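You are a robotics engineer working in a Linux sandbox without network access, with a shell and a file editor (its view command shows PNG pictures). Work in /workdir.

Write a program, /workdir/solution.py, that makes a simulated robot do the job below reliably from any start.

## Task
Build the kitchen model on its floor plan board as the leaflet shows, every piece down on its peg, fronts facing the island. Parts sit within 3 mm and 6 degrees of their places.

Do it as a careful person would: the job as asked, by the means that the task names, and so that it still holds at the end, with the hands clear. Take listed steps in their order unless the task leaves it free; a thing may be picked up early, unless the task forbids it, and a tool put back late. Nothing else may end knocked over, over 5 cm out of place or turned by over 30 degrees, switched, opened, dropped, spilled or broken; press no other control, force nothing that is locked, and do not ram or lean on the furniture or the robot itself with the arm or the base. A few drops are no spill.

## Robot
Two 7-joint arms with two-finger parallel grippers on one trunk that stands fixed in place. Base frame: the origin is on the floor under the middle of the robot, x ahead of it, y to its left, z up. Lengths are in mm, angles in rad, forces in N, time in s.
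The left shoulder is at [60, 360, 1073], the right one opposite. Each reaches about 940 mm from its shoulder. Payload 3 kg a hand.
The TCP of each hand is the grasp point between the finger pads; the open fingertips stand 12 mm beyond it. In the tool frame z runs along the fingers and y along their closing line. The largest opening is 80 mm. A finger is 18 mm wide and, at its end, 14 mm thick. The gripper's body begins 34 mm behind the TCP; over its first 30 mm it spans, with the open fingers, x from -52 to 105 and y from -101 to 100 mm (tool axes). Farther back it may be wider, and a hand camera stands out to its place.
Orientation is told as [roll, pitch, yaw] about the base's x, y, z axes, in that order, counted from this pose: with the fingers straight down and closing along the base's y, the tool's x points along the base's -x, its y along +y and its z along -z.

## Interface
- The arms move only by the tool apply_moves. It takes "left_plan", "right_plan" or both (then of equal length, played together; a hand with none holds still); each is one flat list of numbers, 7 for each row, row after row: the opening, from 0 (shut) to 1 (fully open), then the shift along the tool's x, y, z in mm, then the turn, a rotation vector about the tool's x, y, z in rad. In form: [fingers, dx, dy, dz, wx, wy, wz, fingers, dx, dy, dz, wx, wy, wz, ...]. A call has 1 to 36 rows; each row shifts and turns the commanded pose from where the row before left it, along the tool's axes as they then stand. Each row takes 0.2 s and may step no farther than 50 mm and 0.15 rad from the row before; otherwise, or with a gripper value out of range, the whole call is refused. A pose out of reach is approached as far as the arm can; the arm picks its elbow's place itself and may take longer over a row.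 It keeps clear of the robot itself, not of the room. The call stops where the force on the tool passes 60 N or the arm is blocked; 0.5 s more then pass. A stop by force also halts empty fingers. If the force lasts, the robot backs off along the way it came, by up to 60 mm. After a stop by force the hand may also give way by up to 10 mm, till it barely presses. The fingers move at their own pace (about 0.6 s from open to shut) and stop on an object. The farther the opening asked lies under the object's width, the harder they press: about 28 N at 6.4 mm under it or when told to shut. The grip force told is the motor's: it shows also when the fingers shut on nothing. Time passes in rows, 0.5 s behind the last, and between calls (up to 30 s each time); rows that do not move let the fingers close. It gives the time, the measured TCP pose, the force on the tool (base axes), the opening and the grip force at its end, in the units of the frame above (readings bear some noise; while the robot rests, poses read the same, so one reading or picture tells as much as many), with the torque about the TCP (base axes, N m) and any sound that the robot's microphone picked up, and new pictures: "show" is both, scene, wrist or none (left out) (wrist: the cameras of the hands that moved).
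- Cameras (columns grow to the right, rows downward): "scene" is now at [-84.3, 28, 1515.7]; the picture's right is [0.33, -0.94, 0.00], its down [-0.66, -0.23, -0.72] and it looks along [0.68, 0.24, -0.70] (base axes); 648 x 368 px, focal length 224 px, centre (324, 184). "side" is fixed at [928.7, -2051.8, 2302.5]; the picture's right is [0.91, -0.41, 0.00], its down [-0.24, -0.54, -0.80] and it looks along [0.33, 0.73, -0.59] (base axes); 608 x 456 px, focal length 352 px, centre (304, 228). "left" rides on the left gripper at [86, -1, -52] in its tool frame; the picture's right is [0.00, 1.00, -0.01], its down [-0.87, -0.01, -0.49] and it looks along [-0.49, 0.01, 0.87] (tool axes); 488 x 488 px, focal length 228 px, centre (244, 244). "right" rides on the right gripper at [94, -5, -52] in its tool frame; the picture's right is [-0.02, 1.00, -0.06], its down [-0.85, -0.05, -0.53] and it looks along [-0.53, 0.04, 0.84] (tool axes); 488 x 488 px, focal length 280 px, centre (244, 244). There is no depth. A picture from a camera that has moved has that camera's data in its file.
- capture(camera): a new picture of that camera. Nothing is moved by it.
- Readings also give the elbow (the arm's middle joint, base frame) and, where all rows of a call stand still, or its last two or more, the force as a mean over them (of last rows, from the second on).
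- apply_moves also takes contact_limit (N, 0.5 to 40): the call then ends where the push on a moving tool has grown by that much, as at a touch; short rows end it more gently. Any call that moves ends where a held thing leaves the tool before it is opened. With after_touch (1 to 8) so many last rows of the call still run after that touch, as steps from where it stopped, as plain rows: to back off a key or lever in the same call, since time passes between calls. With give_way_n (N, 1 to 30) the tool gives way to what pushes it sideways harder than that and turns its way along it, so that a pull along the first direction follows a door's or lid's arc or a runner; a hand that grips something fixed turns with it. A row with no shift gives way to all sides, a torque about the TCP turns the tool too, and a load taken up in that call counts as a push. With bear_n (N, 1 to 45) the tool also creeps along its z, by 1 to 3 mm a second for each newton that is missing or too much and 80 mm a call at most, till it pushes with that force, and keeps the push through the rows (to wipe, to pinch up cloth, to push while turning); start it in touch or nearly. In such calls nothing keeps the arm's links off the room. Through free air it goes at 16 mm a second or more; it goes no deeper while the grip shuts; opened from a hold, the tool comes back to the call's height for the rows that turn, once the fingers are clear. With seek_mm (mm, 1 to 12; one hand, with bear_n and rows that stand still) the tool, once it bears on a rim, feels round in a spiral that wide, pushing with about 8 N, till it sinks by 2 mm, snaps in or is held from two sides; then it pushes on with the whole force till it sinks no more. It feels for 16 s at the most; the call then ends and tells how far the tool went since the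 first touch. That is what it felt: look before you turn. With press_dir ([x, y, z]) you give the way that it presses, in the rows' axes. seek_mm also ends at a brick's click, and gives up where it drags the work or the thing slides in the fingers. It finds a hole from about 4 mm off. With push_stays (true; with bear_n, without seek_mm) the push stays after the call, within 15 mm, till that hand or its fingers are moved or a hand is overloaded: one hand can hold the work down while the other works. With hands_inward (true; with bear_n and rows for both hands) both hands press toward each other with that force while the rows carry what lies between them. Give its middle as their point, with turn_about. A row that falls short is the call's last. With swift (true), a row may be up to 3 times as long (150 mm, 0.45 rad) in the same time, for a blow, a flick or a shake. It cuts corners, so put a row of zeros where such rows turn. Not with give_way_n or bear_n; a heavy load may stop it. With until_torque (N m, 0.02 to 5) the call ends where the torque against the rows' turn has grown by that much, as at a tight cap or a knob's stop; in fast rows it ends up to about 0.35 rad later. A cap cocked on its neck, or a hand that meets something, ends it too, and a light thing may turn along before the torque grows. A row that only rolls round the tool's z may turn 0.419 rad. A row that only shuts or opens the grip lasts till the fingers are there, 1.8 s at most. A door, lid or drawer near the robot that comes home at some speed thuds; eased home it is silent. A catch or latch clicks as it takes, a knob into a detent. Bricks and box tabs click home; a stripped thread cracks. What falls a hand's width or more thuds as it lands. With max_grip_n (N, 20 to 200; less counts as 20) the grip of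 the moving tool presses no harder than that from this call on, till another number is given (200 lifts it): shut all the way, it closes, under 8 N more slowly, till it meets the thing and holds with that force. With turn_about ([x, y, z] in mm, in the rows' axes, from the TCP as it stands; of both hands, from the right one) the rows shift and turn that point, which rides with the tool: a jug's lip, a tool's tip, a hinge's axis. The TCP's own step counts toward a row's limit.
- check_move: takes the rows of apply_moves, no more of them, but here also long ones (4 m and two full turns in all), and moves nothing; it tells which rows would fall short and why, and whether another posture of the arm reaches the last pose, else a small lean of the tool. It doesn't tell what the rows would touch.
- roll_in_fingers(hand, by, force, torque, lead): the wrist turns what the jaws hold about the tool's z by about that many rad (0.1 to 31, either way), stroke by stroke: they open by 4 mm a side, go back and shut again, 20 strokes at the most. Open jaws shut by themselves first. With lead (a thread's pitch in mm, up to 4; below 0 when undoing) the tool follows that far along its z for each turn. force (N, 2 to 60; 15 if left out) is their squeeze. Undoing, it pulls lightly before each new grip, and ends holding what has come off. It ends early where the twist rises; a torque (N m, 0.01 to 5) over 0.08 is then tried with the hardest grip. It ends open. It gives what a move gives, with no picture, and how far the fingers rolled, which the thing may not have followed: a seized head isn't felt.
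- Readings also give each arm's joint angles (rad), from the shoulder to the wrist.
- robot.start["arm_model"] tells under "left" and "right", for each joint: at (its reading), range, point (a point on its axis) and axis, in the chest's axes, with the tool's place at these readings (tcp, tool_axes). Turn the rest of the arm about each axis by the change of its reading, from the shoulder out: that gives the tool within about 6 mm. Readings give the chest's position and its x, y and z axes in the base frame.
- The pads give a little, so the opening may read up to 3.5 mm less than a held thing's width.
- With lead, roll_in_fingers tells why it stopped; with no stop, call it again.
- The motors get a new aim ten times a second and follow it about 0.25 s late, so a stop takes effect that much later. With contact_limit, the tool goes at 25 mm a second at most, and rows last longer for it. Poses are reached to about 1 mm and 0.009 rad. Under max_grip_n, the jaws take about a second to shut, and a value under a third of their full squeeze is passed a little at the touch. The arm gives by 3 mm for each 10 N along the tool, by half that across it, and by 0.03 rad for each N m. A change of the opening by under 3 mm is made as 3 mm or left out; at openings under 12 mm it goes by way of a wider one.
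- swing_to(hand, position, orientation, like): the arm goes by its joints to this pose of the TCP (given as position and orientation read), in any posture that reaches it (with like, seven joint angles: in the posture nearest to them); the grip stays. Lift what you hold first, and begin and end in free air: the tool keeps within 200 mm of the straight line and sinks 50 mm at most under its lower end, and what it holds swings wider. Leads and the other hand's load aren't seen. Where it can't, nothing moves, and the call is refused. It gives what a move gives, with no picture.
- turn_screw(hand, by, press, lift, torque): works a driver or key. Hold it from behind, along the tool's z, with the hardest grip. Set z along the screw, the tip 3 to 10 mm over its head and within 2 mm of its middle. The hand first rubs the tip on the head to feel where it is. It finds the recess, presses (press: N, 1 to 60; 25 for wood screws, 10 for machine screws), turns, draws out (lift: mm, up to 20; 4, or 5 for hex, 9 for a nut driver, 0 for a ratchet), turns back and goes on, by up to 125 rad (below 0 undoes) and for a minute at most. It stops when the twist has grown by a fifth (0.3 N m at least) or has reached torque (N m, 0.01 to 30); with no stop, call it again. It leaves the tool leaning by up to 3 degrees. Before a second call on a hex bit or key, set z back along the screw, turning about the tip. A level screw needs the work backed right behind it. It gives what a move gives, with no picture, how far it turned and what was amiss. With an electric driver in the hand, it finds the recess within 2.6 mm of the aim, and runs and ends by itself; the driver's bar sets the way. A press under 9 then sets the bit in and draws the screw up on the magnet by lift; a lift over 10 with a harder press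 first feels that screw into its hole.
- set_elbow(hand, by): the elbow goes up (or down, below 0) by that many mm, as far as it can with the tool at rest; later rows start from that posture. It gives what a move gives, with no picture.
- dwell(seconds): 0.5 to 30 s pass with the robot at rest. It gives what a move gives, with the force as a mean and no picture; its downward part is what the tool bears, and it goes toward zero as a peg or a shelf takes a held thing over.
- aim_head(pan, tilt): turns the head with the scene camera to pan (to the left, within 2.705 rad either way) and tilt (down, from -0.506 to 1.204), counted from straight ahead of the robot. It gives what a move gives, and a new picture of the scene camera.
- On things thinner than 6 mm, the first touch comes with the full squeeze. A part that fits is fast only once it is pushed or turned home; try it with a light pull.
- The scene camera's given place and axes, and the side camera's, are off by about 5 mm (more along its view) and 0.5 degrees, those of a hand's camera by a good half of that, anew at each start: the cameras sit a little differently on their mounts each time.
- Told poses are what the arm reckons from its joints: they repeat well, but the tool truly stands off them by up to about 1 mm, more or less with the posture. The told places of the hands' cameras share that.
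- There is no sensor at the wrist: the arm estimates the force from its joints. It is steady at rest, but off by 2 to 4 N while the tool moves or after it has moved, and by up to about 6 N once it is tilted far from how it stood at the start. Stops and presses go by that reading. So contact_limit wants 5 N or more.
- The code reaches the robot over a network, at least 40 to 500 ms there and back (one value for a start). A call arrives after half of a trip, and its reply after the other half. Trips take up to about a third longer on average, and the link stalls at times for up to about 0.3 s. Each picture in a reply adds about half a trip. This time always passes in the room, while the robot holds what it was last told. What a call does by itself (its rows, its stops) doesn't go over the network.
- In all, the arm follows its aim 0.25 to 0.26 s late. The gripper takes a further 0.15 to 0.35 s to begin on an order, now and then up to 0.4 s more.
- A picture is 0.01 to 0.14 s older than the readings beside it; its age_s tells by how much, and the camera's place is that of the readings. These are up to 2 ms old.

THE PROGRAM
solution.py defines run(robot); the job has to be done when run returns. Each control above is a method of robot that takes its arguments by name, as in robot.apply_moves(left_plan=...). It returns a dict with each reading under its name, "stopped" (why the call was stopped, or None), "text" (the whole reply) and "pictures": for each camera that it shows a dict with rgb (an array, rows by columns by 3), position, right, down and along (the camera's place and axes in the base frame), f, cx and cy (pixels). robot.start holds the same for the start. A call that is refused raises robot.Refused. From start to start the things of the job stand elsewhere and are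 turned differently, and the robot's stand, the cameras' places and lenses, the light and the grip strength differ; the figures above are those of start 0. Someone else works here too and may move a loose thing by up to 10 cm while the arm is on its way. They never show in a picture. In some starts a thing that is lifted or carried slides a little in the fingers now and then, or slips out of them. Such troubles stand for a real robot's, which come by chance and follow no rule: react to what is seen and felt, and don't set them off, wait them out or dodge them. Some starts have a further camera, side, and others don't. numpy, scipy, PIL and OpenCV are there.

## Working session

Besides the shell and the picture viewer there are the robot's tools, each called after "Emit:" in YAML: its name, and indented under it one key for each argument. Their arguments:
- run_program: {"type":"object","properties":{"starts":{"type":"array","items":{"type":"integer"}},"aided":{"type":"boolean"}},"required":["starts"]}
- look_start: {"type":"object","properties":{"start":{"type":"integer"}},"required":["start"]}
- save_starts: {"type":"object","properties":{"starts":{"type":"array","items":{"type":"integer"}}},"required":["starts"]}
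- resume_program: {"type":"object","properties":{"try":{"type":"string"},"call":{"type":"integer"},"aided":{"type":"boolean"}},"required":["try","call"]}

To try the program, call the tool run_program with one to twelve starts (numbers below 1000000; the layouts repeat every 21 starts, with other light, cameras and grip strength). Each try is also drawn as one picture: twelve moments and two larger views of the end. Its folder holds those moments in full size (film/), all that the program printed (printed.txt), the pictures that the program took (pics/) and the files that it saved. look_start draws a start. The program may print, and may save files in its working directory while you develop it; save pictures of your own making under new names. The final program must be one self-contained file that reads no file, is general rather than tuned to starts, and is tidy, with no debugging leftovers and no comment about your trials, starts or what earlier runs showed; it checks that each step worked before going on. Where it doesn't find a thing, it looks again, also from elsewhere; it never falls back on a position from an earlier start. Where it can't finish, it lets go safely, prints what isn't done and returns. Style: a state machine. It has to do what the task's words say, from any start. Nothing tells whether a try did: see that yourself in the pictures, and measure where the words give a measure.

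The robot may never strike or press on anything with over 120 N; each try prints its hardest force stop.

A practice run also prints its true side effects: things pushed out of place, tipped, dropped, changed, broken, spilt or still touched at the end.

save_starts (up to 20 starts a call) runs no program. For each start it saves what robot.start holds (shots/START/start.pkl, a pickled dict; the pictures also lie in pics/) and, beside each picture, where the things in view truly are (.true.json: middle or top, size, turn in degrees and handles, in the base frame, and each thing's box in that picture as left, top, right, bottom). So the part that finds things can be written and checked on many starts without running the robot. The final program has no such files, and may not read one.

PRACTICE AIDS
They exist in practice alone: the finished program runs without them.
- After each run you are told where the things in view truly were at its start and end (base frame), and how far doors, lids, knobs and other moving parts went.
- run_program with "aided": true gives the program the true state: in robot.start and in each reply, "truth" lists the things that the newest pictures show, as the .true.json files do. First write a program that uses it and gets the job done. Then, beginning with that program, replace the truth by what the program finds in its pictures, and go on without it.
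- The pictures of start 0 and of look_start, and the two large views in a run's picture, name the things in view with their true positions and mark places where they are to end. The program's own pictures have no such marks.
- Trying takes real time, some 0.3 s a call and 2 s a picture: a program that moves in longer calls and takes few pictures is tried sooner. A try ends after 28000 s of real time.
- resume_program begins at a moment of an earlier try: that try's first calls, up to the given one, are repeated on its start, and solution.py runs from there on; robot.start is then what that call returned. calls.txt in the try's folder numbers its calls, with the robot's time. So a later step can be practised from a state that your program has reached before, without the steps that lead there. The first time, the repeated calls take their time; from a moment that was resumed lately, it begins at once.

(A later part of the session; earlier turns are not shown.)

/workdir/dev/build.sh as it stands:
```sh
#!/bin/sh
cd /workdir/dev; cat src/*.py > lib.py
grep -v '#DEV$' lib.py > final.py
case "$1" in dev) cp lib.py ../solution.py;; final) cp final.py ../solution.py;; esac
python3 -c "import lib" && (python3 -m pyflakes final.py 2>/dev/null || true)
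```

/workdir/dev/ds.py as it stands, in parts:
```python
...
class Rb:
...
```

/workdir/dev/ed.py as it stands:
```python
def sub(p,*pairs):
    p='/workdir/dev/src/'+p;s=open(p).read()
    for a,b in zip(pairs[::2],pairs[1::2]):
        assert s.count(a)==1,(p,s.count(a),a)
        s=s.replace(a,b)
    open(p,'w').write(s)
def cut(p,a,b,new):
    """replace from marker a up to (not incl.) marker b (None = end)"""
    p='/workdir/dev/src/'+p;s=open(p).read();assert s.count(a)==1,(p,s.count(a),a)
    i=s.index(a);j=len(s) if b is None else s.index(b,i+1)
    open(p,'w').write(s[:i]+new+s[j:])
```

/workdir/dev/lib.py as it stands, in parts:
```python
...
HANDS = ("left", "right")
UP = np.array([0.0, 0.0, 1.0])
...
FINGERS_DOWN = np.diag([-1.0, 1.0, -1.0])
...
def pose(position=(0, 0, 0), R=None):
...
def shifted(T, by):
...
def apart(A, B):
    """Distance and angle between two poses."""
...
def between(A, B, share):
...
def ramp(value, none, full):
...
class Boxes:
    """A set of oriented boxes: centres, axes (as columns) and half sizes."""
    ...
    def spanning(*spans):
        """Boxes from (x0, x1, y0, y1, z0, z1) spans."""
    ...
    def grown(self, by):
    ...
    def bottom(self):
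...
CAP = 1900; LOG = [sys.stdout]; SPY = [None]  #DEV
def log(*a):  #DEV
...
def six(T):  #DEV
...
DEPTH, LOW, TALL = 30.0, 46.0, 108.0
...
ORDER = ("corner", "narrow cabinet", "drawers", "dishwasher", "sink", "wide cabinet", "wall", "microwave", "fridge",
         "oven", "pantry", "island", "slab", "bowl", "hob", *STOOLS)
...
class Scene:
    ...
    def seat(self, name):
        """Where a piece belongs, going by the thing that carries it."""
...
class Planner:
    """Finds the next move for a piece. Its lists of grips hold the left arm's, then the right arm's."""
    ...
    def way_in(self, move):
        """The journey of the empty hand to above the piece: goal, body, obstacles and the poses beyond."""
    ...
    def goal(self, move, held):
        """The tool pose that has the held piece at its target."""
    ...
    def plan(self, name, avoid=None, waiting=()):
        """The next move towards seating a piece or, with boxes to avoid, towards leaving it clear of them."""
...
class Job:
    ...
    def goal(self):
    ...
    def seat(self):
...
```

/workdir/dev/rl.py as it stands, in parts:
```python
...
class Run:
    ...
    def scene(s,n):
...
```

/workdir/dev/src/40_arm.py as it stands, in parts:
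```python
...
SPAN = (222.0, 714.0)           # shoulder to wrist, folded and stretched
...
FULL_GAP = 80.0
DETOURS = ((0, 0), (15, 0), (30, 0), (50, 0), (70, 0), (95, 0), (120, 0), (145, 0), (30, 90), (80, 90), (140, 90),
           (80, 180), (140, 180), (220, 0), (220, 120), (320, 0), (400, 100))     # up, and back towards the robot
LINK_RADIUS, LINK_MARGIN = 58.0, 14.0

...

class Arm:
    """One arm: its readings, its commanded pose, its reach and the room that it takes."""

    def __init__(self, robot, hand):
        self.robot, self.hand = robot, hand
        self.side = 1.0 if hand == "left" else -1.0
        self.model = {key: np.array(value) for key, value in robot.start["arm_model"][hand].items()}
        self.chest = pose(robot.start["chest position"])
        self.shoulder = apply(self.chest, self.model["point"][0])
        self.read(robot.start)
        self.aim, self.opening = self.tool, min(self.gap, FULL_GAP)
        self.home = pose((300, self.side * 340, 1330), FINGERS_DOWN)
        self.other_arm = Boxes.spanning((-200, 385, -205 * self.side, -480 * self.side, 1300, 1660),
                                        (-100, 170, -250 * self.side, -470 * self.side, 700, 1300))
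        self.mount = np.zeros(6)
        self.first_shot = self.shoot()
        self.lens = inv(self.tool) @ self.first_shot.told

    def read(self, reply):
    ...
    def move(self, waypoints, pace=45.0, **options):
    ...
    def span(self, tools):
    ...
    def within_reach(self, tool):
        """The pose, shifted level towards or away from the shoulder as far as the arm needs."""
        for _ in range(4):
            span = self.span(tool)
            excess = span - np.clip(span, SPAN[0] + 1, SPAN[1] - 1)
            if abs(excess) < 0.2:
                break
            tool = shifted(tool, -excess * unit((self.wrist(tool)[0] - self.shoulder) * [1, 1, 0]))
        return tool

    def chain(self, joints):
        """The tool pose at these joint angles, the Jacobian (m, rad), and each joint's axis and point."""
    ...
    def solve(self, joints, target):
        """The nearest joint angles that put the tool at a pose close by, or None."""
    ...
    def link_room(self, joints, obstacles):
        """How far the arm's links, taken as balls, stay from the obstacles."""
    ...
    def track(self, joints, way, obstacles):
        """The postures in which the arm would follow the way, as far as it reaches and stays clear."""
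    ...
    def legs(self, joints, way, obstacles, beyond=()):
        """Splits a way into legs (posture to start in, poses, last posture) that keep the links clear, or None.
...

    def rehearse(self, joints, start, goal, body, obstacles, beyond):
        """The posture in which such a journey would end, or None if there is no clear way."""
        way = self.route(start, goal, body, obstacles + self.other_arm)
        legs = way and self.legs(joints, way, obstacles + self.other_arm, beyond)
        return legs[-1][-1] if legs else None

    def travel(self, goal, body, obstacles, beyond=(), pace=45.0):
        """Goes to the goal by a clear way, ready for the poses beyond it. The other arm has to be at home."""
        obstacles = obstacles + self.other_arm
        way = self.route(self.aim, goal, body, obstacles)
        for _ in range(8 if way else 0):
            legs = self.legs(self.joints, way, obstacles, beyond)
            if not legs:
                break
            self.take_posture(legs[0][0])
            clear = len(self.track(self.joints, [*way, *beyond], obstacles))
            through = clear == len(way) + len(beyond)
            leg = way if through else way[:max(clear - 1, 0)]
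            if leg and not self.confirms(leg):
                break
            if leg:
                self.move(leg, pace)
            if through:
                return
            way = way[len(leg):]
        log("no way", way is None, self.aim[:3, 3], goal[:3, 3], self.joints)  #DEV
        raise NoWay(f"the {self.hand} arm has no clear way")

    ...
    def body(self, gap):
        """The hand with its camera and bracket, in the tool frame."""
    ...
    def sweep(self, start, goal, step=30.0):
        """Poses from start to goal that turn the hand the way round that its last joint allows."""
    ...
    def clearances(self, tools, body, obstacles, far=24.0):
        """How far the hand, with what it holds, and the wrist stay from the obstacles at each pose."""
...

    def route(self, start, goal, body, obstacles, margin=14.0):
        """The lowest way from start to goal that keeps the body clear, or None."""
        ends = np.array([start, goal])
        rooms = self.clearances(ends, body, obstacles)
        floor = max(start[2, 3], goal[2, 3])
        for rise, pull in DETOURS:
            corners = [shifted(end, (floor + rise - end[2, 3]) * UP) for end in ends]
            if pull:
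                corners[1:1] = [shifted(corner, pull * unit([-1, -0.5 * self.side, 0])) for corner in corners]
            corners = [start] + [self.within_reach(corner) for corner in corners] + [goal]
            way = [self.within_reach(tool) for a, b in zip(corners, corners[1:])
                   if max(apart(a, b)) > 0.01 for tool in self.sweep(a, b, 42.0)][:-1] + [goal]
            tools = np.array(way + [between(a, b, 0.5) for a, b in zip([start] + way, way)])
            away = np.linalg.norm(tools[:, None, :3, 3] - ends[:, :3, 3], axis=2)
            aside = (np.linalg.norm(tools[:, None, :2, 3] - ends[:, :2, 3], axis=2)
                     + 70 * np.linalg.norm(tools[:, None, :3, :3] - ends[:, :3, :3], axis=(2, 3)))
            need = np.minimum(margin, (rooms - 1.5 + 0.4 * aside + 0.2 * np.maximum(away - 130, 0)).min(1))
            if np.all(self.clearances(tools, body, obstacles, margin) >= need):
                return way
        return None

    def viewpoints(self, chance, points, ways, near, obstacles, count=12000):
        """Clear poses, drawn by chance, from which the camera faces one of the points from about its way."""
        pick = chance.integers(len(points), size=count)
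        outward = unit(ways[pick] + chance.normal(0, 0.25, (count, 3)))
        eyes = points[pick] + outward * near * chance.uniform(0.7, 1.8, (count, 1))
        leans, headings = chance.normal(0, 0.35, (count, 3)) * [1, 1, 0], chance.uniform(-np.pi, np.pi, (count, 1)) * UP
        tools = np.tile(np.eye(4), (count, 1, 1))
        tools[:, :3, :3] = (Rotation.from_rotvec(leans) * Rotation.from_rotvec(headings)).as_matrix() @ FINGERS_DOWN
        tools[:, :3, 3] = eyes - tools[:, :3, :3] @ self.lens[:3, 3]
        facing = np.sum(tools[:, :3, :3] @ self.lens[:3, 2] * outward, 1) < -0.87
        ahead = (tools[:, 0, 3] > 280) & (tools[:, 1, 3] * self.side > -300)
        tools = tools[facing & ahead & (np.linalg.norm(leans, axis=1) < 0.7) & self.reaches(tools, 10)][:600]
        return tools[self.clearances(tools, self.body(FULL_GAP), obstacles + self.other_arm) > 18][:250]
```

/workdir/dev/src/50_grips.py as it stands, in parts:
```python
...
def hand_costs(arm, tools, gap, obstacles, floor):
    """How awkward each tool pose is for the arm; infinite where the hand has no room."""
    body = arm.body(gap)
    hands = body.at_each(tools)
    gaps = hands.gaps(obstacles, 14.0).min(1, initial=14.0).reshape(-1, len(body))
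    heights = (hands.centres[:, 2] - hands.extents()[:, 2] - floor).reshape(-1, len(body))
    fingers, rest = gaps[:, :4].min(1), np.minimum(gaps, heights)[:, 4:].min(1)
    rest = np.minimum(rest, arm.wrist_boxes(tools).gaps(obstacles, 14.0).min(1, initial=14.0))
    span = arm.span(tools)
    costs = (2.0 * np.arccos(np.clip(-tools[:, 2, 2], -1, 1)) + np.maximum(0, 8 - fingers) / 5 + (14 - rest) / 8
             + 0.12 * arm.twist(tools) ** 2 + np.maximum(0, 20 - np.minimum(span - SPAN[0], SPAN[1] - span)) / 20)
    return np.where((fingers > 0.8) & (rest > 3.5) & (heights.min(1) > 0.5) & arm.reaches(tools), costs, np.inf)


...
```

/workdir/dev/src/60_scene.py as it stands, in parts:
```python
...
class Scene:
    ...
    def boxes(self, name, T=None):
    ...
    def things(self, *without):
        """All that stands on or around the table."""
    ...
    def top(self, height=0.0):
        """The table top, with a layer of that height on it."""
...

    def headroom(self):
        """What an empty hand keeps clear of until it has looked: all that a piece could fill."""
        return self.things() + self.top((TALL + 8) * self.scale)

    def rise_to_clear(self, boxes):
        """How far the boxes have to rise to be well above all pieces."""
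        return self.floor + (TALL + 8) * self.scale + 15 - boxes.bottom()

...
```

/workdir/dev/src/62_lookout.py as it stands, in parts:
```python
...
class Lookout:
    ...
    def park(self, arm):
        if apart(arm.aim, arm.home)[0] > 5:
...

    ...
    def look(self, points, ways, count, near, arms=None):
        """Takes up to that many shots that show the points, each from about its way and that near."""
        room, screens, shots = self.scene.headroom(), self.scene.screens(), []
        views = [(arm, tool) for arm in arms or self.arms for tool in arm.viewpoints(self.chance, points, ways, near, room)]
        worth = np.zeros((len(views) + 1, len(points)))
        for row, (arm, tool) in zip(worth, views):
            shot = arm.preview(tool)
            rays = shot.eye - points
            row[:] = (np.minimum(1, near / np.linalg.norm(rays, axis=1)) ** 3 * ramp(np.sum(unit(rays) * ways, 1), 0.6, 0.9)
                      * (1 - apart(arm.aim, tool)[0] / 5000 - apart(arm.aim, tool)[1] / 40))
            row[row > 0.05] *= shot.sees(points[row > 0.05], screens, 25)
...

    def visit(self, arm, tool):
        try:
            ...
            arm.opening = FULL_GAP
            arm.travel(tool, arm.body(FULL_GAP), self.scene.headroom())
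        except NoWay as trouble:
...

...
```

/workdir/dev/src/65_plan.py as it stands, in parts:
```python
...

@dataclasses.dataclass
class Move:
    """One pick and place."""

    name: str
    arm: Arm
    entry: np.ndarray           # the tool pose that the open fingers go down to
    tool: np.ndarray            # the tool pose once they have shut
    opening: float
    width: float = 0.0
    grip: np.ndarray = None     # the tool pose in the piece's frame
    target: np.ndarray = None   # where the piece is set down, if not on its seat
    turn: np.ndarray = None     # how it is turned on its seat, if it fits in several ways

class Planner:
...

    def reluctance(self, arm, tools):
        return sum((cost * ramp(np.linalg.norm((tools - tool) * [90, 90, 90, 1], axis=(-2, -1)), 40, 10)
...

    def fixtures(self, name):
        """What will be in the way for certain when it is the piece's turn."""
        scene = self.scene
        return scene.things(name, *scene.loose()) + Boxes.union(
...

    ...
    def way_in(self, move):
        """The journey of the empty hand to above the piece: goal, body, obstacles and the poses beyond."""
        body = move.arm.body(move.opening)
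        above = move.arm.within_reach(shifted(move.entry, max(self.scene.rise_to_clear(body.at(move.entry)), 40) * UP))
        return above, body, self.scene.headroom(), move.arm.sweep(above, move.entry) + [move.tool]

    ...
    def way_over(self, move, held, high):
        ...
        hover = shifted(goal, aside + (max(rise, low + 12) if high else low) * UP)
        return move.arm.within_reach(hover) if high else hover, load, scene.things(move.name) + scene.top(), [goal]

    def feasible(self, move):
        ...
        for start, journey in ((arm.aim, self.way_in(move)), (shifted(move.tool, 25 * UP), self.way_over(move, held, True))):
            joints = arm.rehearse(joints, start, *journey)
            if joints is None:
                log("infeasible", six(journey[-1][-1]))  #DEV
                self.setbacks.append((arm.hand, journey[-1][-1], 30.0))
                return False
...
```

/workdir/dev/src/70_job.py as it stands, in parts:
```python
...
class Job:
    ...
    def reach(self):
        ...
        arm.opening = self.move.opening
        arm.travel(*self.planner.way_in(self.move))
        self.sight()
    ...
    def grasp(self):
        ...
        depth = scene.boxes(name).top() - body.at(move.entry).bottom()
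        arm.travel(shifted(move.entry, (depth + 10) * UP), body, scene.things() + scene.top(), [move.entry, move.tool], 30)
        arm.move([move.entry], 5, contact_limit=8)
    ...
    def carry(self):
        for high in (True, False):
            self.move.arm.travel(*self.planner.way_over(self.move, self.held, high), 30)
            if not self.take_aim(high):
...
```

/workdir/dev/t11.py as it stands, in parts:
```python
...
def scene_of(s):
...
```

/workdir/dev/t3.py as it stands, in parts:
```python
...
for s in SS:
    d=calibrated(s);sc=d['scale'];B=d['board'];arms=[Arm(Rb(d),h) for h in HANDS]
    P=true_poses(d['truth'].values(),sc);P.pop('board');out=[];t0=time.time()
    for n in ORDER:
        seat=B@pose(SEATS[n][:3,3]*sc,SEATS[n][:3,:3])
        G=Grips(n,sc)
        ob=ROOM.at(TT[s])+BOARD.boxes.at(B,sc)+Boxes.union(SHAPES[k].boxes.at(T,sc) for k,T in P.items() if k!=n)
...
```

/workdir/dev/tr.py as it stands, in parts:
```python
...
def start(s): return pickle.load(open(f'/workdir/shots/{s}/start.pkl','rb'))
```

```bash
cd /workdir/dev && cat > /tmp/e.py <<'E'
import sys; sys.path.insert(0,'/workdir/dev')
from ed import *
sub('40_arm.py','np.clip(span, SPAN[0] + 1, SPAN[1] - 1)','np.clip(span, SPAN[0] - 5, SPAN[1] - 1)',
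'0.4 * aside + 0.2','0.4 * np.maximum(aside - 3, 0) + 0.2')
cut('65_plan.py','    def reluctance','    def fixtures','''    def reluctance(self, arm, tools):
        """What earlier setbacks add to the cost of the tool poses; too many rule them out."""
        total = sum((cost * ramp(np.linalg.norm((tools - tool) * [90, 90, 90, 1], axis=(-2, -1)), 40, 10)
                     for hand, tool, cost in self.setbacks if hand == arm.hand), np.zeros(tools.shape[:-2]))
        return np.where(total > 16, np.inf, total)

''')
E
python3 /tmp/e.py && sh build.sh && python3 t16.py; cat par.sh t11.py
```

```text
route drawers 3.268 9.101
move drawers left tool [382.53 546.72 774.94] [ 0.24  0.66 -0.71] 31.857 48.857 grip [-8.28  0.   43.32] to [464.36 145.51 744.36] False 0.0
infeasible [ 382.53  546.72  774.94 -119.89  -84.06  -49.66]
route sink 0.238 5.454
move sink left tool [361.54 430.16 759.54] [ 0.  0. -1.] 46.724 63.724 grip [ 0.    0.   27.92] to [440.8  424.28 731.61] False 0.0
245.90587065570625 222.28212455927937 122.2569812741491 (array([ 0., -0.,  0.]), np.float64(-1.9657805301268176)) 1.4092301250634969
0 [361.54 430.16 881.79] 222.28212455927937 [15.] [24. 24. 24. 24. 24.]
15 [361.54 430.16 896.79] 223.85525775012647 [24.] [24. 24. 24. 24. 24.]
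30 [361.54 430.16 911.79] 226.4133607942873 [24.] [24. 24. 24. 24. 24.]
50 [361.54 430.16 931.79] 231.2980500952877 [24.] [24. 24. 24. 24. 24.]
100 [361.54 430.16 981.79] 250.17640387769876 [24.] [24. 24. 24. 24. 24.]
200 [ 361.54  430.16 1081.79] 309.46263621925004 [24.] [24. 24. 24. 24. 24.]
445 [ 361.54  430.16 1326.79] 511.44931723907354 [24.] [24. 24. 24. 24. 24.]
[-259.18  306.09   27.92]
#!/bin/sh
export OMP_NUM_THREADS=1 OPENBLAS_NUM_THREADS=1
(timeout 570 python3 $1 1 2 3 4 5 6 7 8 9 10 > /tmp/a.txt 2>&1 &  timeout 570 python3 $1 12 13 14 15 16 17 18 19 20 21 > /tmp/b.txt 2>&1; wait); cat /tmp/a.txt /tmp/b.txt | grep -v '^  File "/nix' | cut -c1-${2:-400}
from ds import *
def scene_of(s):
    d=load(s);B,sc,m=pickle.load(open(f'/workdir/data/cal{s}.pkl','rb'))
    S=Scene(TT[s],B,sc);S.poses=pickle.load(open(f'/workdir/data/poses{s}.pkl','rb'));S.leaflet=pickle.load(open(f'/workdir/data/leaf{s}.pkl','rb'))
    for n,T in true_poses(d['truth'].values(),sc).items():
        if n in ORDER[:-2] or n=='rest': T[2,3]=S.floor;S.poses[n]=T
    return S,[Arm(Rb(d),h) for h in HANDS]
if __name__=='__main__':
  LOG[0]=open('/tmp/t11_%s.log'%sys.argv[1],'w')
  for s in [int(x) for x in sys.argv[1:]]:
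    S,arms=scene_of(s);P=Planner(S,arms);out=[];t=time.time();log('=====',s)
    for k in range(45):
        if len(S.seated)==17: break
        n=ORDER[len(S.seated)]
        if n=='wall' and face_down(S.poses[n]): S.poses[n]=S.seat(n);S.seated.append(n);continue
        m=P.next_move()
        if not m: out.append(n.upper()+'!!');S.poses[n]=S.seat(n);S.seated.append(n);continue
        tl=apart(m.entry,m.tool)[0]>.01
        if m.target is None: S.poses[n]=S.seat(n);S.seated.append(n);out+=[n[:4]+'~']*int(tl)
        else: S.poses[m.name]=m.target;out.append(m.name[:4]+'~'*int(tl)+('' if m.name==n else '<'+n[:3]))
    print(s,k,round(time.time()-t),' '.join(out),flush=True)
```

```bash
cd /workdir/dev && python3 - <<'E'
s=open('t11.py').read()
s=s.replace("    return S,[Arm(Rb(d),h) for h in HANDS]\n","""    arms=[Arm(Rb(d),h) for h in HANDS]
    for a in arms:
        q=np.array([0,-0.87,0,2.13,0,1.89,0.]);a.joints=a.track(q,a.sweep(a.chain(q)[0],a.home),Boxes())[-1];a.aim=a.tool=a.home
    return S,arms
""").replace("        if not m: out","        out+=['x']*len(P.setbacks);P.setbacks=[]\n        if not m: out")
open('t11.py','w').write(s)
from ed import *
sub('40_arm.py','''        return legs[-1][-1] if legs else None
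''','''        if not legs: log("  rehearsal fails", "legs" if way else "route", len(beyond))  #DEV
        return legs[-1][-1] if legs else None
''')
E
sh build.sh; time sh par.sh t11.py; grep -h -A1 "=====\|rehearsal" /tmp/t11_1.log /tmp/t11_12.log | grep -v "^route\|^--" | cut -c1-80 | tr '\n' ' ' | sed 's/=====/\n/g' | cut -c1-600
```

```text
1 22 13 corn dish oven<sin wide frid x
2 24 10 micr<nar pant<nar frid<dra oven<dra x draw~ left<wal hob
3 21 11 frid<cor narr sink x oven~
4 21 26 x x x x x x x oven<nar x x draw~<nar x x x x frid<nar x x x NARROW CABINET!! x x slab x
5 22 6 dish micr oven slab<pan hob
6 20 15 x x x sink<dra micr x x slab x
7 20 6 narr frid<sin sink micr~
8 20 11 frid<cor micr<dra draw x x x x x HOB!!
9 23 20 x pant<nar x narr dish bowl<wal x frid x x x x oven x x x x
10 18 12 draw x x x x x wall~ x x
12 44 58 narr x narr x narr x narr x narr x narr x narr x narr x narr x narr x narr x narr x narr x narr x narr x narr x narr x narr x narr x narr x narr x narr x narr x narr x narr x narr x narr x narr x narr x narr x narr x narr x narr x narr x narr x narr x narr x narr x narr x narr x narr x narr x narr x narr
13 19 8 pant<cor x x sink x x HOB!!
14 21 6 oven<cor narr micr pant
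15 44 102 x x x corn x x x x x x x narr draw x x wide x x x x x wide x x wide x x wide x x wide x x wide x x wide x x wide x x wide x x wide x x wide x x wide x x wide x x wide x x wide x x wide x x wide x x wide x x wide x x wide x x wide x x wide x x wide x x wide x x wide x x wide x x wide x x wide x x wide x x wide x x wide x x wide x x wide x x wide x x wide x x wide x x wide
16 21 14 x x wall<nar dish x x x wall<sin x x x sink x x
17 19 7 x x x oven x pant x x
18 21 18 micr<cor draw x x x x wall~ x x pant<ove x x x x x x x x x x OVEN!! x hob
19 24 11 corn oven<nar pant<dra draw x x dish sink micr<wid wall~
20 18 8 x x frid
21 22 10 sink micr x x x frid oven pant x HOB!!

 1   rehearsal fails route 3 infeasible [ 502.    273.    847.01  139.89 -113.28    0.  ] 
 2   rehearsal fails route 5 infeasible [742.36 647.25 773.7  -74.14 136.33  32.74] 
 3   rehearsal fails legs 3 infeasible [ 933.65  189.24  842.39 -158.27  -25.07  -65.56] 
 4   rehearsal fails route 3 infeasible [251.43 437.3  822.03 -71.55 150.01   9.42]   rehearsal fails route 3 infeasible [ 251.43  437.3   822.03 -155.56  -74.2   -20.48]   rehearsal fails route 3 infeasible [ 252.7   437.43  822.03 -163.71   57.97   21.55]   rehearsal fails route 3 infeasible [ 253.36  436.9   821.69  -50.46 -142.48  -13.52]   rehearsal fails route 4 infeasible [250.82 436.55 821.13 -59.16 124.03  24.51]   rehearsal fails route 4 infeasible [ 251.64  438.29  821.13 -145.17   51.41   60.13]   rehearsal fails route 3 infeasible [ 250.82  436.55  821.13 -136.14  -64.94  -56.39] 
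 5 
 6   rehearsal fails route 6 infeasible [ 337.   -279.    758.93  110.82  141.84   -0.  ]   rehearsal fails route 5 infeasible [ 337.   -279.    775.36 -178.66  -21.94   -0.  ]   rehearsal fails route 5 infeasible [ 382.17  546.22  774.34 -119.96  -83.99  -49.69]   rehearsal fails route 3 infeasible [ 349.    240.    829.22 -154.29   92.71    0.  ]   rehearsal fails route 5 infeasible [ 417.22 -280.85  782.77 -150.96  -98.04   -0.  ]   rehearsal fails route 6 infeasible [ 363.   -207.    744.    -87.27 -157.43   -0.  ] 
 7 
 8   rehearsal fails legs 6 infeasible [ 839.12 -133.77  754.92   21.55  163.69   -2.84]   rehearsal fails legs 6 infeasible [ 839.12 -133.77  754.92  175.04  -23.04   23.04]   rehearsal fails legs 6 infeasible [ 842.81 -134.75  755.85  159.83  -21.04   66.2 ]   rehearsal fails legs 6 infeasible [ 821.52 -129.05  755.89  168.77  -22.22   45.22]   rehearsal fails legs 6 infeasible [ 855.1  -138.05  755.89  168.77  -22.22   45.22] 
 9   rehearsal fails route 5 infeasible [ 343.57  383.86  788.19 -159.32  -22.39  -65.99]   rehearsal fails route 6 infeasible [ 358.25  387.13  772.24 -135.81  102.34   17.88]   rehearsal fails legs 3 infeasible [331.   188.   844.21 179.32  15.69  -0.  ]   rehearsal fails route 3 infeasible [492.98 281.7  844.21 -90.   155.88   0.  ]   rehearsal fails route 3 infeasible [ 342.3   465.28  843.74 -120.7   101.28   32.34]   rehearsal fails route 3 infeasible [ 342.43  464.56  843.19  -90.63 -108.01  -37.54]   rehearsal fails route 5 infeasible [341.94 467.31 854.46 -99.84  83.77  57.64]   rehea
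 10   rehearsal fails route 5 infeasible [ 425.   -254.    783.72 -136.87 -116.9    -0.  ]   rehearsal fails route 4 infeasible [ 401.22  485.11  830.39  -51.96 -159.66  -38.9 ]   rehearsal fails route 4 infeasible [ 380.55  501.15  842.05  -51.27 -143.91  -41.26]   rehearsal fails route 4 infeasible [412.34 479.71 829.86  48.38 163.33  33.11]   rehearsal fails route 4 infeasible [ 421.87  491.7   831.9   -47.19 -144.9   -26.25]   rehearsal fails route 3 infeasible [395.   215.   829.96 148.34 101.95  -0.  ]   rehearsal fails route 4 infeasible [ 539.8  -250.65  792.29  -83.11 -159.66   -0.  ]
 12   rehearsal fails route 5 infeasible [515.31  -5.95 795.52 -90.73 -90.73 -52.38]   rehearsal fails route 5 infeasible [ 507.51   -3.86  795.52 -117.    -67.55  -67.55]   rehearsal fails route 5 infeasible [515.31  -5.95 795.52 -90.73 -90.73 -52.38]   rehearsal fails route 5 infeasible [ 507.51   -3.86  795.52 -117.    -67.55  -67.55]   rehearsal fails route 5 infeasible [515.31  -5.95 795.52 -90.73 -90.73 -52.38]   rehearsal fails route 5 infeasible [ 507.51   -3.86  795.52 -117.    -67.55  -67.55]   rehearsal fails route 5 infeasible [515.31  -5.95 795.52 -90.73 -90.73 -52.38]   rehearsal
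 13   rehearsal fails route 5 infeasible [ 496.   -252.    784.26 -178.25   25.05    0.  ]   rehearsal fails route 5 infeasible [ 384.   -231.    784.26  175.39   40.49   -0.  ]   rehearsal fails route 3 infeasible [370.   350.   831.25 -37.42 176.07   0.  ]   rehearsal fails route 6 infeasible [ 436.   -211.    758.97  135.85  118.09   -0.  ] 
 14 
 15   rehearsal fails legs 6 infeasible [ 326.84 -207.66  769.68  172.46   33.52  -22.7 ]   rehearsal fails route 6 infeasible [ 325.16 -208.34  769.68 -172.46  -33.52  -22.7 ]   rehearsal fails route 6 infeasible [ 326.   -208.    765.15 -100.65 -149.23   -0.  ]   rehearsal fails route 5 infeasible [258.   323.   769.8  -52.63 172.13   0.  ]   rehearsal fails route 5 infeasible [ 258.    323.    769.8  -172.13  -52.63   -0.  ]   rehearsal fails route 6 infeasible [258.   323.   765.15 158.93 -84.5    0.  ]   rehearsal fails route 6 infeasible [ 259.06  323.72  764.68 -158.71  -48.52  -42.53] 
 16   rehearsal fails route 5 infeasible [ 533.9   506.06  770.77    5.76 -164.91    0.76]   rehearsal fails route 5 infeasible [ 533.84  506.06  783.81    5.24 -149.92    1.4 ]   rehearsal fails route 5 infeasible [ 623.42  531.31  784.16 -156.29  -72.88  -20.58]   rehearsal fails route 5 infeasible [623.42 531.31 784.16 -70.22 150.59   9.24]   rehearsal fails route 5 infeasible [ 629.25  527.59  770.77  -56.69 -155.75   -7.46]   rehearsal fails route 5 infeasible [ 623.42  531.31  784.16 -156.29  -72.88  -20.58]   rehearsal fails route 5 infeasible [623.42 531.31 784.16 -70.22 150.59   9.24]
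 17   rehearsal fails route 5 infeasible [ 363.   -263.    755.23  126.16  128.39   -0.  ]   rehearsal fails legs 1 infeasible [ 518.29  121.72  766.57    8.86 -179.78    0.  ]   rehearsal fails route 3 infeasible [777.   380.   815.54 178.84 -20.38   0.  ]   rehearsal fails legs 3 infeasible [520.04 242.93 815.54 -46.59 173.87   0.  ]   rehearsal fails route 6 infeasible [ 506.37 -291.35  744.92   64.85  152.78   -8.54]   rehearsal fails route 5 infeasible [ 612.73  403.56  765.68  -72.55 -164.73   -0.  ] 
 18   rehearsal fails route 5 infeasible [415.84 469.87 822.5    8.91 170.05  52.6 ]   rehearsal fails route 4 infeasible [ 410.86  465.72  835.17  -14.84 -159.01  -50.39]   rehearsal fails route 5 infeasible [420.   471.1  825.49   1.83 156.92  47.36]   rehearsal fails route 5 infeasible [ 412.02  471.94  825.49  -14.84 -159.01  -50.39]   rehearsal fails route 3 infeasible [615.17 532.49 848.7  -79.95 130.46  21.42]   rehearsal fails route 4 infeasible [618.47 538.95 848.14 -72.47 118.26  30.02]   rehearsal fails route 3 infeasible [ 618.47  538.95  836.14 -126.17  -77.32  -52.26]   rehearsal
 19   rehearsal fails route 5 infeasible [ 527.24 -312.51  774.32   47.01  158.69   -6.19]   rehearsal fails route 5 infeasible [ 527.24 -312.51  789.26  167.19  -49.52   22.01] 
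 20   rehearsal fails route 5 infeasible [ 319.   -250.    775.25   64.51 -168.04    0.  ]   rehearsal fails route 5 infeasible [ 319.   -250.    789.    168.04   64.51   -0.  ] 
 21   rehearsal fails route 3 infeasible [ 530.73  606.99  836.42 -124.42  -79.27  -51.54]   rehearsal fails route 4 infeasible [532.95 611.76 824.42 -74.65 117.18  30.92]   rehearsal fails legs 3 infeasible [525.96 596.77 836.97 -82.32 129.21  22.06]   rehearsal fails legs 6 infeasible [ 875.53  -54.17  752.85 -164.8    -5.75  -68.26] 
real	4m8.929s
user	6m20.834s
sys	0m2.125s
```

```bash
cd /workdir/dev && cat > /tmp/e.py <<'E'
import sys; sys.path.insert(0,'/workdir/dev')
from ed import *
cut('40_arm.py','DETOURS = ','LINK_RADIUS,','''RISES = (0, 15, 30, 50, 70, 95, 120, 145, 220, 320)
''')
cut('40_arm.py','    def route','    def viewpoints','''    def detours(self, start, goal):
        """The corners of ways from start to goal: straight up, level and straight down; then bent away from the sides."""
        low, high = sorted((start[2, 3], goal[2, 3]))
        lower = [low + rise for rise in (145, 70, 15) if low + rise < high - 40]
        asides = [(-80, -40 * self.side, 0), (30, -100 * self.side, 0), (-160, -80 * self.side, 0)]
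        for height, aside in itertools.chain(
                itertools.product(lower + [high + rise for rise in RISES], [None]),
                itertools.product(lower + [high + rise for rise in (30, 80, 140, 220)], asides)):
            if height < max(high, self.home[2, 3]) + 1:
                corners = [shifted(end, (height - end[2, 3]) * UP) for end in (start, goal)]
                corners[1:1] = [shifted(corner, aside) for corner in corners if aside]
                yield [start] + [self.within_reach(corner) for corner in corners] + [goal]

    def route(self, start, goal, body, obstacles, margin=14.0):
        """The simplest way from start to goal that keeps the body clear, or None."""
        ends = np.array([start, goal])
        rooms = self.clearances(ends, body, obstacles)
        for corners in self.detours(start, goal):
            way = [self.within_reach(tool) for a, b in zip(corners, corners[1:])
                   if max(apart(a, b)) > 0.01 for tool in self.sweep(a, b, 42.0)][:-1] + [goal]
            tools = np.array(way + [between(a, b, 0.5) for a, b in zip([start] + way, way)])
            away = np.linalg.norm(tools[:, None, :3, 3] - ends[:, :3, 3], axis=2)
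            aside = (np.linalg.norm(tools[:, None, :2, 3] - ends[:, :2, 3], axis=2)
                     + 70 * np.linalg.norm(tools[:, None, :3, :3] - ends[:, :3, :3], axis=(2, 3)))
            need = rooms - 1.5 + 0.2 * np.maximum(aside - 4, 0)
            need = np.minimum(margin, np.maximum(need, np.where(away > 150, 2, -np.inf)).min(1))
            if np.all(self.clearances(tools, body, obstacles, margin) >= need):
                return way
        return None

''')
E
python3 /tmp/e.py && sh build.sh; time sh par.sh t11.py 150; cat > rf.sh <<'E'
grep -h -A1 "=====\|rehearsal" /tmp/t11_1.log /tmp/t11_12.log | grep -v "^route\|^--" | sed 's/\.[0-9]*//g;s/rehearsal fails//;s/infeasible//' | tr '\n' ' ' | tr -s ' ' | sed 's/=====/\n/g' | grep '\[' | cut -c1-250
E
sh rf.sh
```

```text
1 22 14 corn dish oven<sin wide frid
2 24 10 micr<nar pant<nar frid<dra oven<dra draw~ left<wal hob
3 21 10 frid<cor narr sink x oven~
4 21 30 x x x x x x x oven<nar x x draw~<nar x x x x x x x x x x WIDE CABINET!! x x x frid x x x slab
5 22 6 dish micr oven slab<pan hob
6 20 12 draw x micr x slab x
7 20 6 narr frid<sin sink micr~
8 20 10 frid<cor micr<dra draw x x x x x HOB!!
9 23 14 x pant<nar narr dish bowl<wal x frid x oven x
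10 18 6 draw wall~
12 21 18 narr draw sink x x x x x x x oven x x
13 19 6 pant<cor sink HOB!!
14 21 6 oven<cor narr micr pant
15 44 77 x x x x x x x narr draw x x wide x x x x x wide x x wide x x wide x x wide x x wide x x wide x x wide x x wide x x wide x x wide x x wide x x
16 20 7 narr draw dish
17 18 5 pant
18 22 7 micr<cor draw wall~ oven pant hob
19 23 9 corn oven<nar pant<dra draw sink micr<wid wall~
20 18 7 frid
21 22 9 sink micr frid oven pant x HOB!!
 3 legs 3 [ 933 189 842 -158 -25 -65] 
 4 route 3 [251 437 822 -71 150 9] route 3 [ 251 437 822 -155 -74 -20] route 3 [ 252 437 822 -163 57 21] route 3 [ 253 436 821 -50 -142 -13] route 4 [250 436 821 -59 124 24] route 4 [ 251 438 821 -145 51 60] route 3 [ 250 436 821 -136 -64 -56] route 
 6 route 5 [460 144 788 -46 173 0 ] route 3 [ 349 240 829 -154 92 0 ] route 5 [ 368 167 770 -177 28 0 ] 
 8 legs 6 [ 839 -133 754 21 163 -2] legs 6 [ 839 -133 754 175 -23 23] legs 6 [ 842 -134 755 159 -21 66 ] legs 6 [ 821 -129 755 168 -22 45] legs 6 [ 855 -138 755 168 -22 45] 
 9 route 5 [ 343 383 788 -159 -22 -65] route 1 [ 580 65 857 -133 120 0 ] route 3 [ 342 465 843 -120 101 32] route 1 [ 590 -27 857 -133 120 0 ] 
 12 legs 3 [288 379 839 -68 166 0 ] legs 3 [286 377 838 -57 140 15] legs 3 [ 286 377 850 -151 -62 -40] legs 5 [285 376 837 -46 112 26] route 4 [ 285 376 837 -128 -53 -74] legs 3 [ 288 379 839 -166 68 0 ] legs 3 [ 288 379 839 -166 -68 -0 ] route 1 [ 5
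 15 route 5 [258 323 769 -52 172 0 ] route 5 [ 258 323 769 -172 -52 -0 ] route 6 [258 323 765 158 -84 0 ] route 6 [ 259 323 764 -158 -48 -42] route 5 [259 323 781 -44 144 11] route 6 [ 258 321 769 -142 75 38] route 6 [257 324 769 142 -75 38] route 6 
 21 legs 6 [ 875 -54 752 -164 -5 -68] 
real	2m38.673s
user	4m39.040s
sys	0m1.979s
```

```bash
cd /workdir/dev && cat > /tmp/e.py <<'E'
import sys; sys.path.insert(0,'/workdir/dev')
from ed import *
cut('40_arm.py','        self.home = ','        self.mount = ','''        self.home = pose((300, self.side * 340, 1400), FINGERS_DOWN)
        self.other_arm = Boxes.spanning((0, 365, -215 * self.side, -480 * self.side, 1380, 1730),
                                        (-200, 135, -250 * self.side, -470 * self.side, 700, 1600))
''')
sub('50_grips.py','''    body = arm.body(gap)
    hands =''','''    body, obstacles = arm.body(gap), obstacles + arm.other_arm.grown(10)
    hands =''')
E
python3 /tmp/e.py && sh build.sh; cat > t16.py <<'E'
from t11 import *
s,name=int(sys.argv[1]),sys.argv[2]
S,arms=scene_of(s)
for n in ORDER[:ORDER.index(name)]: S.poses[n]=S.seat(n);S.seated.append(n)
P=Planner(S,arms);m=P.plan(name);a=m.arm;goal,body,obs,beyond=P.way_in(m)
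way=a.route(a.aim,goal,body,obs+a.other_arm);print(a.model['range'].T)
full=way+beyond;q=a.joints
for T in full:
    q2=a.solve(q,T)
    if q2 is None or len(full)-[id(x) for x in full].index(id(T))<9: print(T[:3,3],a.span(T).round(1),q2,q2 is not None and a.link_room(q2,obs).round())
    if q2 is None: break
    q=q2
E
python3 t16.py 8 hob;python3 t16.py 12 oven
```

```text
route hob 1.408 9.993
move hob right tool [ 839.12 -133.77  754.92] [ 0.25 -0.07 -0.97] 24.371 41.371 grip [-0.91  0.   14.92] to [696.2   28.36 740.  ] False 0.0
[[-2.86 -1.73 -2.86  0.1  -2.86 -0.58 -3.65]
 [ 2.86  1.73  2.86  3.04  2.86  3.12  2.08]]
[ 839.12 -133.77  922.96] 680.9 [ 0.16  0.92  0.23  1.12 -0.4   0.92  0.76] 125.0
[ 839.12 -133.77  886.71] 680.2 [ 0.17  0.97  0.22  1.12 -0.41  0.87  0.77] 119.0
[ 839.12 -133.77  860.35] 680.9 [ 0.17  1.01  0.21  1.11 -0.42  0.83  0.78] 115.0
[ 839.12 -133.77  834.  ] 682.6 [ 0.18  1.06  0.2   1.1  -0.43  0.8   0.79] 89.0
[ 839.12 -133.77  807.64] 685.4 [ 0.18  1.11  0.19  1.07 -0.43  0.78  0.79] 63.0
[ 839.12 -133.77  781.28] 689.1 [ 0.19  1.17  0.18  1.04 -0.44  0.76  0.8 ] 36.0
[ 839.12 -133.77  754.92] 693.8 [ 0.2   1.23  0.18  0.99 -0.44  0.74  0.8 ] 10.0
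[ 839.12 -133.77  754.92] 693.8 [ 0.2   1.23  0.18  0.99 -0.44  0.74  0.8 ] 10.0
route oven 1.798 6.243
move oven right tool [288.64 378.36 851.27] [-0.18  0.18 -0.97] 37.88 54.88 grip [  0.     0.91 112.27] to [585.1 -89.7 739. ] False 0.0
[[-2.86 -1.73 -2.86  0.1  -2.86 -0.58 -3.65]
 [ 2.86  1.73  2.86  3.04  2.86  3.12  2.08]]
[ 288.64  378.36 1038.47] 680.1 [ 0.91  0.77  0.49  1.13 -0.11  1.18 -1.06] 214.0
[ 288.64  378.36 1002.22] 672.7 [ 0.91  0.79  0.49  1.19 -0.12  1.1  -1.07] 213.0
[288.64 378.36 965.97] 667.2 [ 0.91  0.82  0.48  1.23 -0.12  1.03 -1.07] 212.0
[288.64 378.36 929.72] 663.7 [ 0.91  0.86  0.47  1.26 -0.13  0.97 -1.08] 196.0
[288.64 378.36 893.47] 662.1 [ 0.91  0.91  0.46  1.27 -0.15  0.91 -1.09] 160.0
[288.64 378.36 872.37] 662.1 [ 0.92  0.94  0.45  1.27 -0.15  0.88 -1.09] 139.0
[288.64 378.36 851.27] 662.7 [ 0.92  0.97  0.44  1.27 -0.16  0.85 -1.09] 118.0
[288.64 378.36 851.27] 662.7 [ 0.92  0.97  0.44  1.27 -0.16  0.85 -1.09] 118.0
```

```bash
cd /workdir/dev && cat > /tmp/e.py <<'E'
import sys; sys.path.insert(0,'/workdir/dev')
from ed import *
sub('40_arm.py','''class Arm:
''','''@dataclasses.dataclass
class Journey:
    """Where a hand is to go, and what it has to keep clear of."""

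    goal: np.ndarray
    body: Boxes                 # the hand and its load, in the tool frame
    obstacles: Boxes
    beyond: tuple = ()          # poses that have to be open to the arm from the goal
    cushion: Boxes = Boxes()    # what the hand alone keeps clear of


class Arm:
''','''    def rehearse(self, joints, start, goal, body, obstacles, beyond):
        """The posture in which such a journey would end, or None if there is no clear way."""
        way = self.route(start, goal, body, obstacles + self.other_arm)
        legs = way and self.legs(joints, way, obstacles + self.other_arm, beyond)
''','''    def rehearse(self, joints, start, journey):
        """The posture in which a journey would end, or None if there is no clear way."""
        obstacles, beyond = journey.obstacles + self.other_arm, journey.beyond
        way = self.route(start, journey.goal, journey.body, obstacles + journey.cushion)
        legs = way and self.legs(joints, way, obstacles, beyond)
''','''    def travel(self, goal, body, obstacles, beyond=(), pace=45.0):
        """Goes to the goal by a clear way, ready for the poses beyond it. The other arm has to be at home."""
        obstacles = obstacles + self.other_arm
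        way = self.route(self.aim, goal, body, obstacles)
''','''    def travel(self, journey, pace=45.0):
        """Makes a journey by a clear way. The other arm has to be at home."""
        obstacles, beyond = journey.obstacles + self.other_arm, journey.beyond
        way = self.route(self.aim, journey.goal, journey.body, obstacles + journey.cushion)
''','self.aim[:3, 3], goal[:3, 3], self.joints','self.aim[:3, 3], journey.goal[:3, 3], self.joints')
cut('60_scene.py','    def headroom','    def rise_to_clear','''    def headroom(self):
        """What an empty hand keeps clear of until it has looked: all that a piece could fill."""
        return self.top((TALL + 8) * self.scale)

''')
sub('60_scene.py','self.floor + (TALL + 8) * self.scale + 15 - boxes.bottom()','self.headroom().top() + 15 - boxes.bottom()')
sub('62_lookout.py','arm.travel(arm.home, arm.body(arm.opening), self.scene.things() + self.scene.top())','arm.travel(Journey(arm.home, arm.body(arm.opening), self.scene.things() + self.scene.top()))',
'room, screens, shots = self.scene.headroom(),','room, screens, shots = self.scene.things() + self.scene.headroom(),',
'arm.travel(tool, arm.body(FULL_GAP), self.scene.headroom())','arm.travel(Journey(tool, arm.body(FULL_GAP), self.scene.things() + self.scene.headroom()))')
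sub('65_plan.py',''': goal, body, obstacles and the poses beyond."""''','."""',
'''        return above, body, self.scene.headroom(), move.arm.sweep(above, move.entry) + [move.tool]''',
'''        return Journey(above, body, self.scene.things() + self.scene.top(), (*move.arm.sweep(above, move.entry), move.tool),
                       self.scene.headroom())''',
'''        return move.arm.within_reach(hover) if high else hover, load, scene.things(move.name) + scene.top(), [goal]''',
'''        return Journey(move.arm.within_reach(hover), load, scene.things(move.name) + scene.top(), (goal,))''',
'start, *journey)','start, journey)','six(journey[-1][-1])','six(journey.beyond[-1])','arm.hand, journey[-1][-1]','arm.hand, journey.beyond[-1]')
sub('70_job.py','arm.travel(*self.planner.way_in(self.move))','arm.travel(self.planner.way_in(self.move))','travel(*self.planner.way_over','travel(self.planner.way_over',
'''        arm.travel(shifted(move.entry, (depth + 10) * UP), body, scene.things() + scene.top(), [move.entry, move.tool], 30)''',
'''        close = arm.within_reach(shifted(move.entry, (depth + 10) * UP))
        arm.travel(Journey(close, body, scene.things() + scene.top(), (move.entry, move.tool)), 30)''')
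E
python3 /tmp/e.py && sh build.sh; time sh par.sh t11.py 150; sh rf.sh
```

```text
1 22 15 corn dish oven<sin wide frid
2 24 11 micr<nar pant<nar frid<dra oven<dra draw~ left<wal hob
3 21 10 frid<cor narr sink oven
4 21 12 oven<nar draw~<nar frid<wid slab
5 22 6 dish micr oven slab<pan hob
6 20 12 draw micr slab
7 20 6 narr frid<sin sink micr~
8 21 6 frid<cor micr<dra draw hob
9 23 13 pant<nar narr dish bowl<wal frid oven
10 18 6 draw wall~
12 21 12 narr draw sink oven x
13 19 7 pant<cor sink HOB!!
14 21 6 oven<cor narr micr pant
15 21 9 narr draw wide slab
16 20 8 narr draw dish
17 18 6 pant
18 22 8 micr<cor draw wall~ oven pant hob
19 23 10 corn oven<nar pant<dra draw sink micr<wid wall~
20 18 7 frid
21 22 8 sink micr frid oven pant
 12 legs 1 [415 53 792 -12 164 1] 
real	1m45.385s
user	3m11.145s
sys	0m2.018s
```

```bash
cd /workdir/dev && sh build.sh dev
```

```text
(no output)
```

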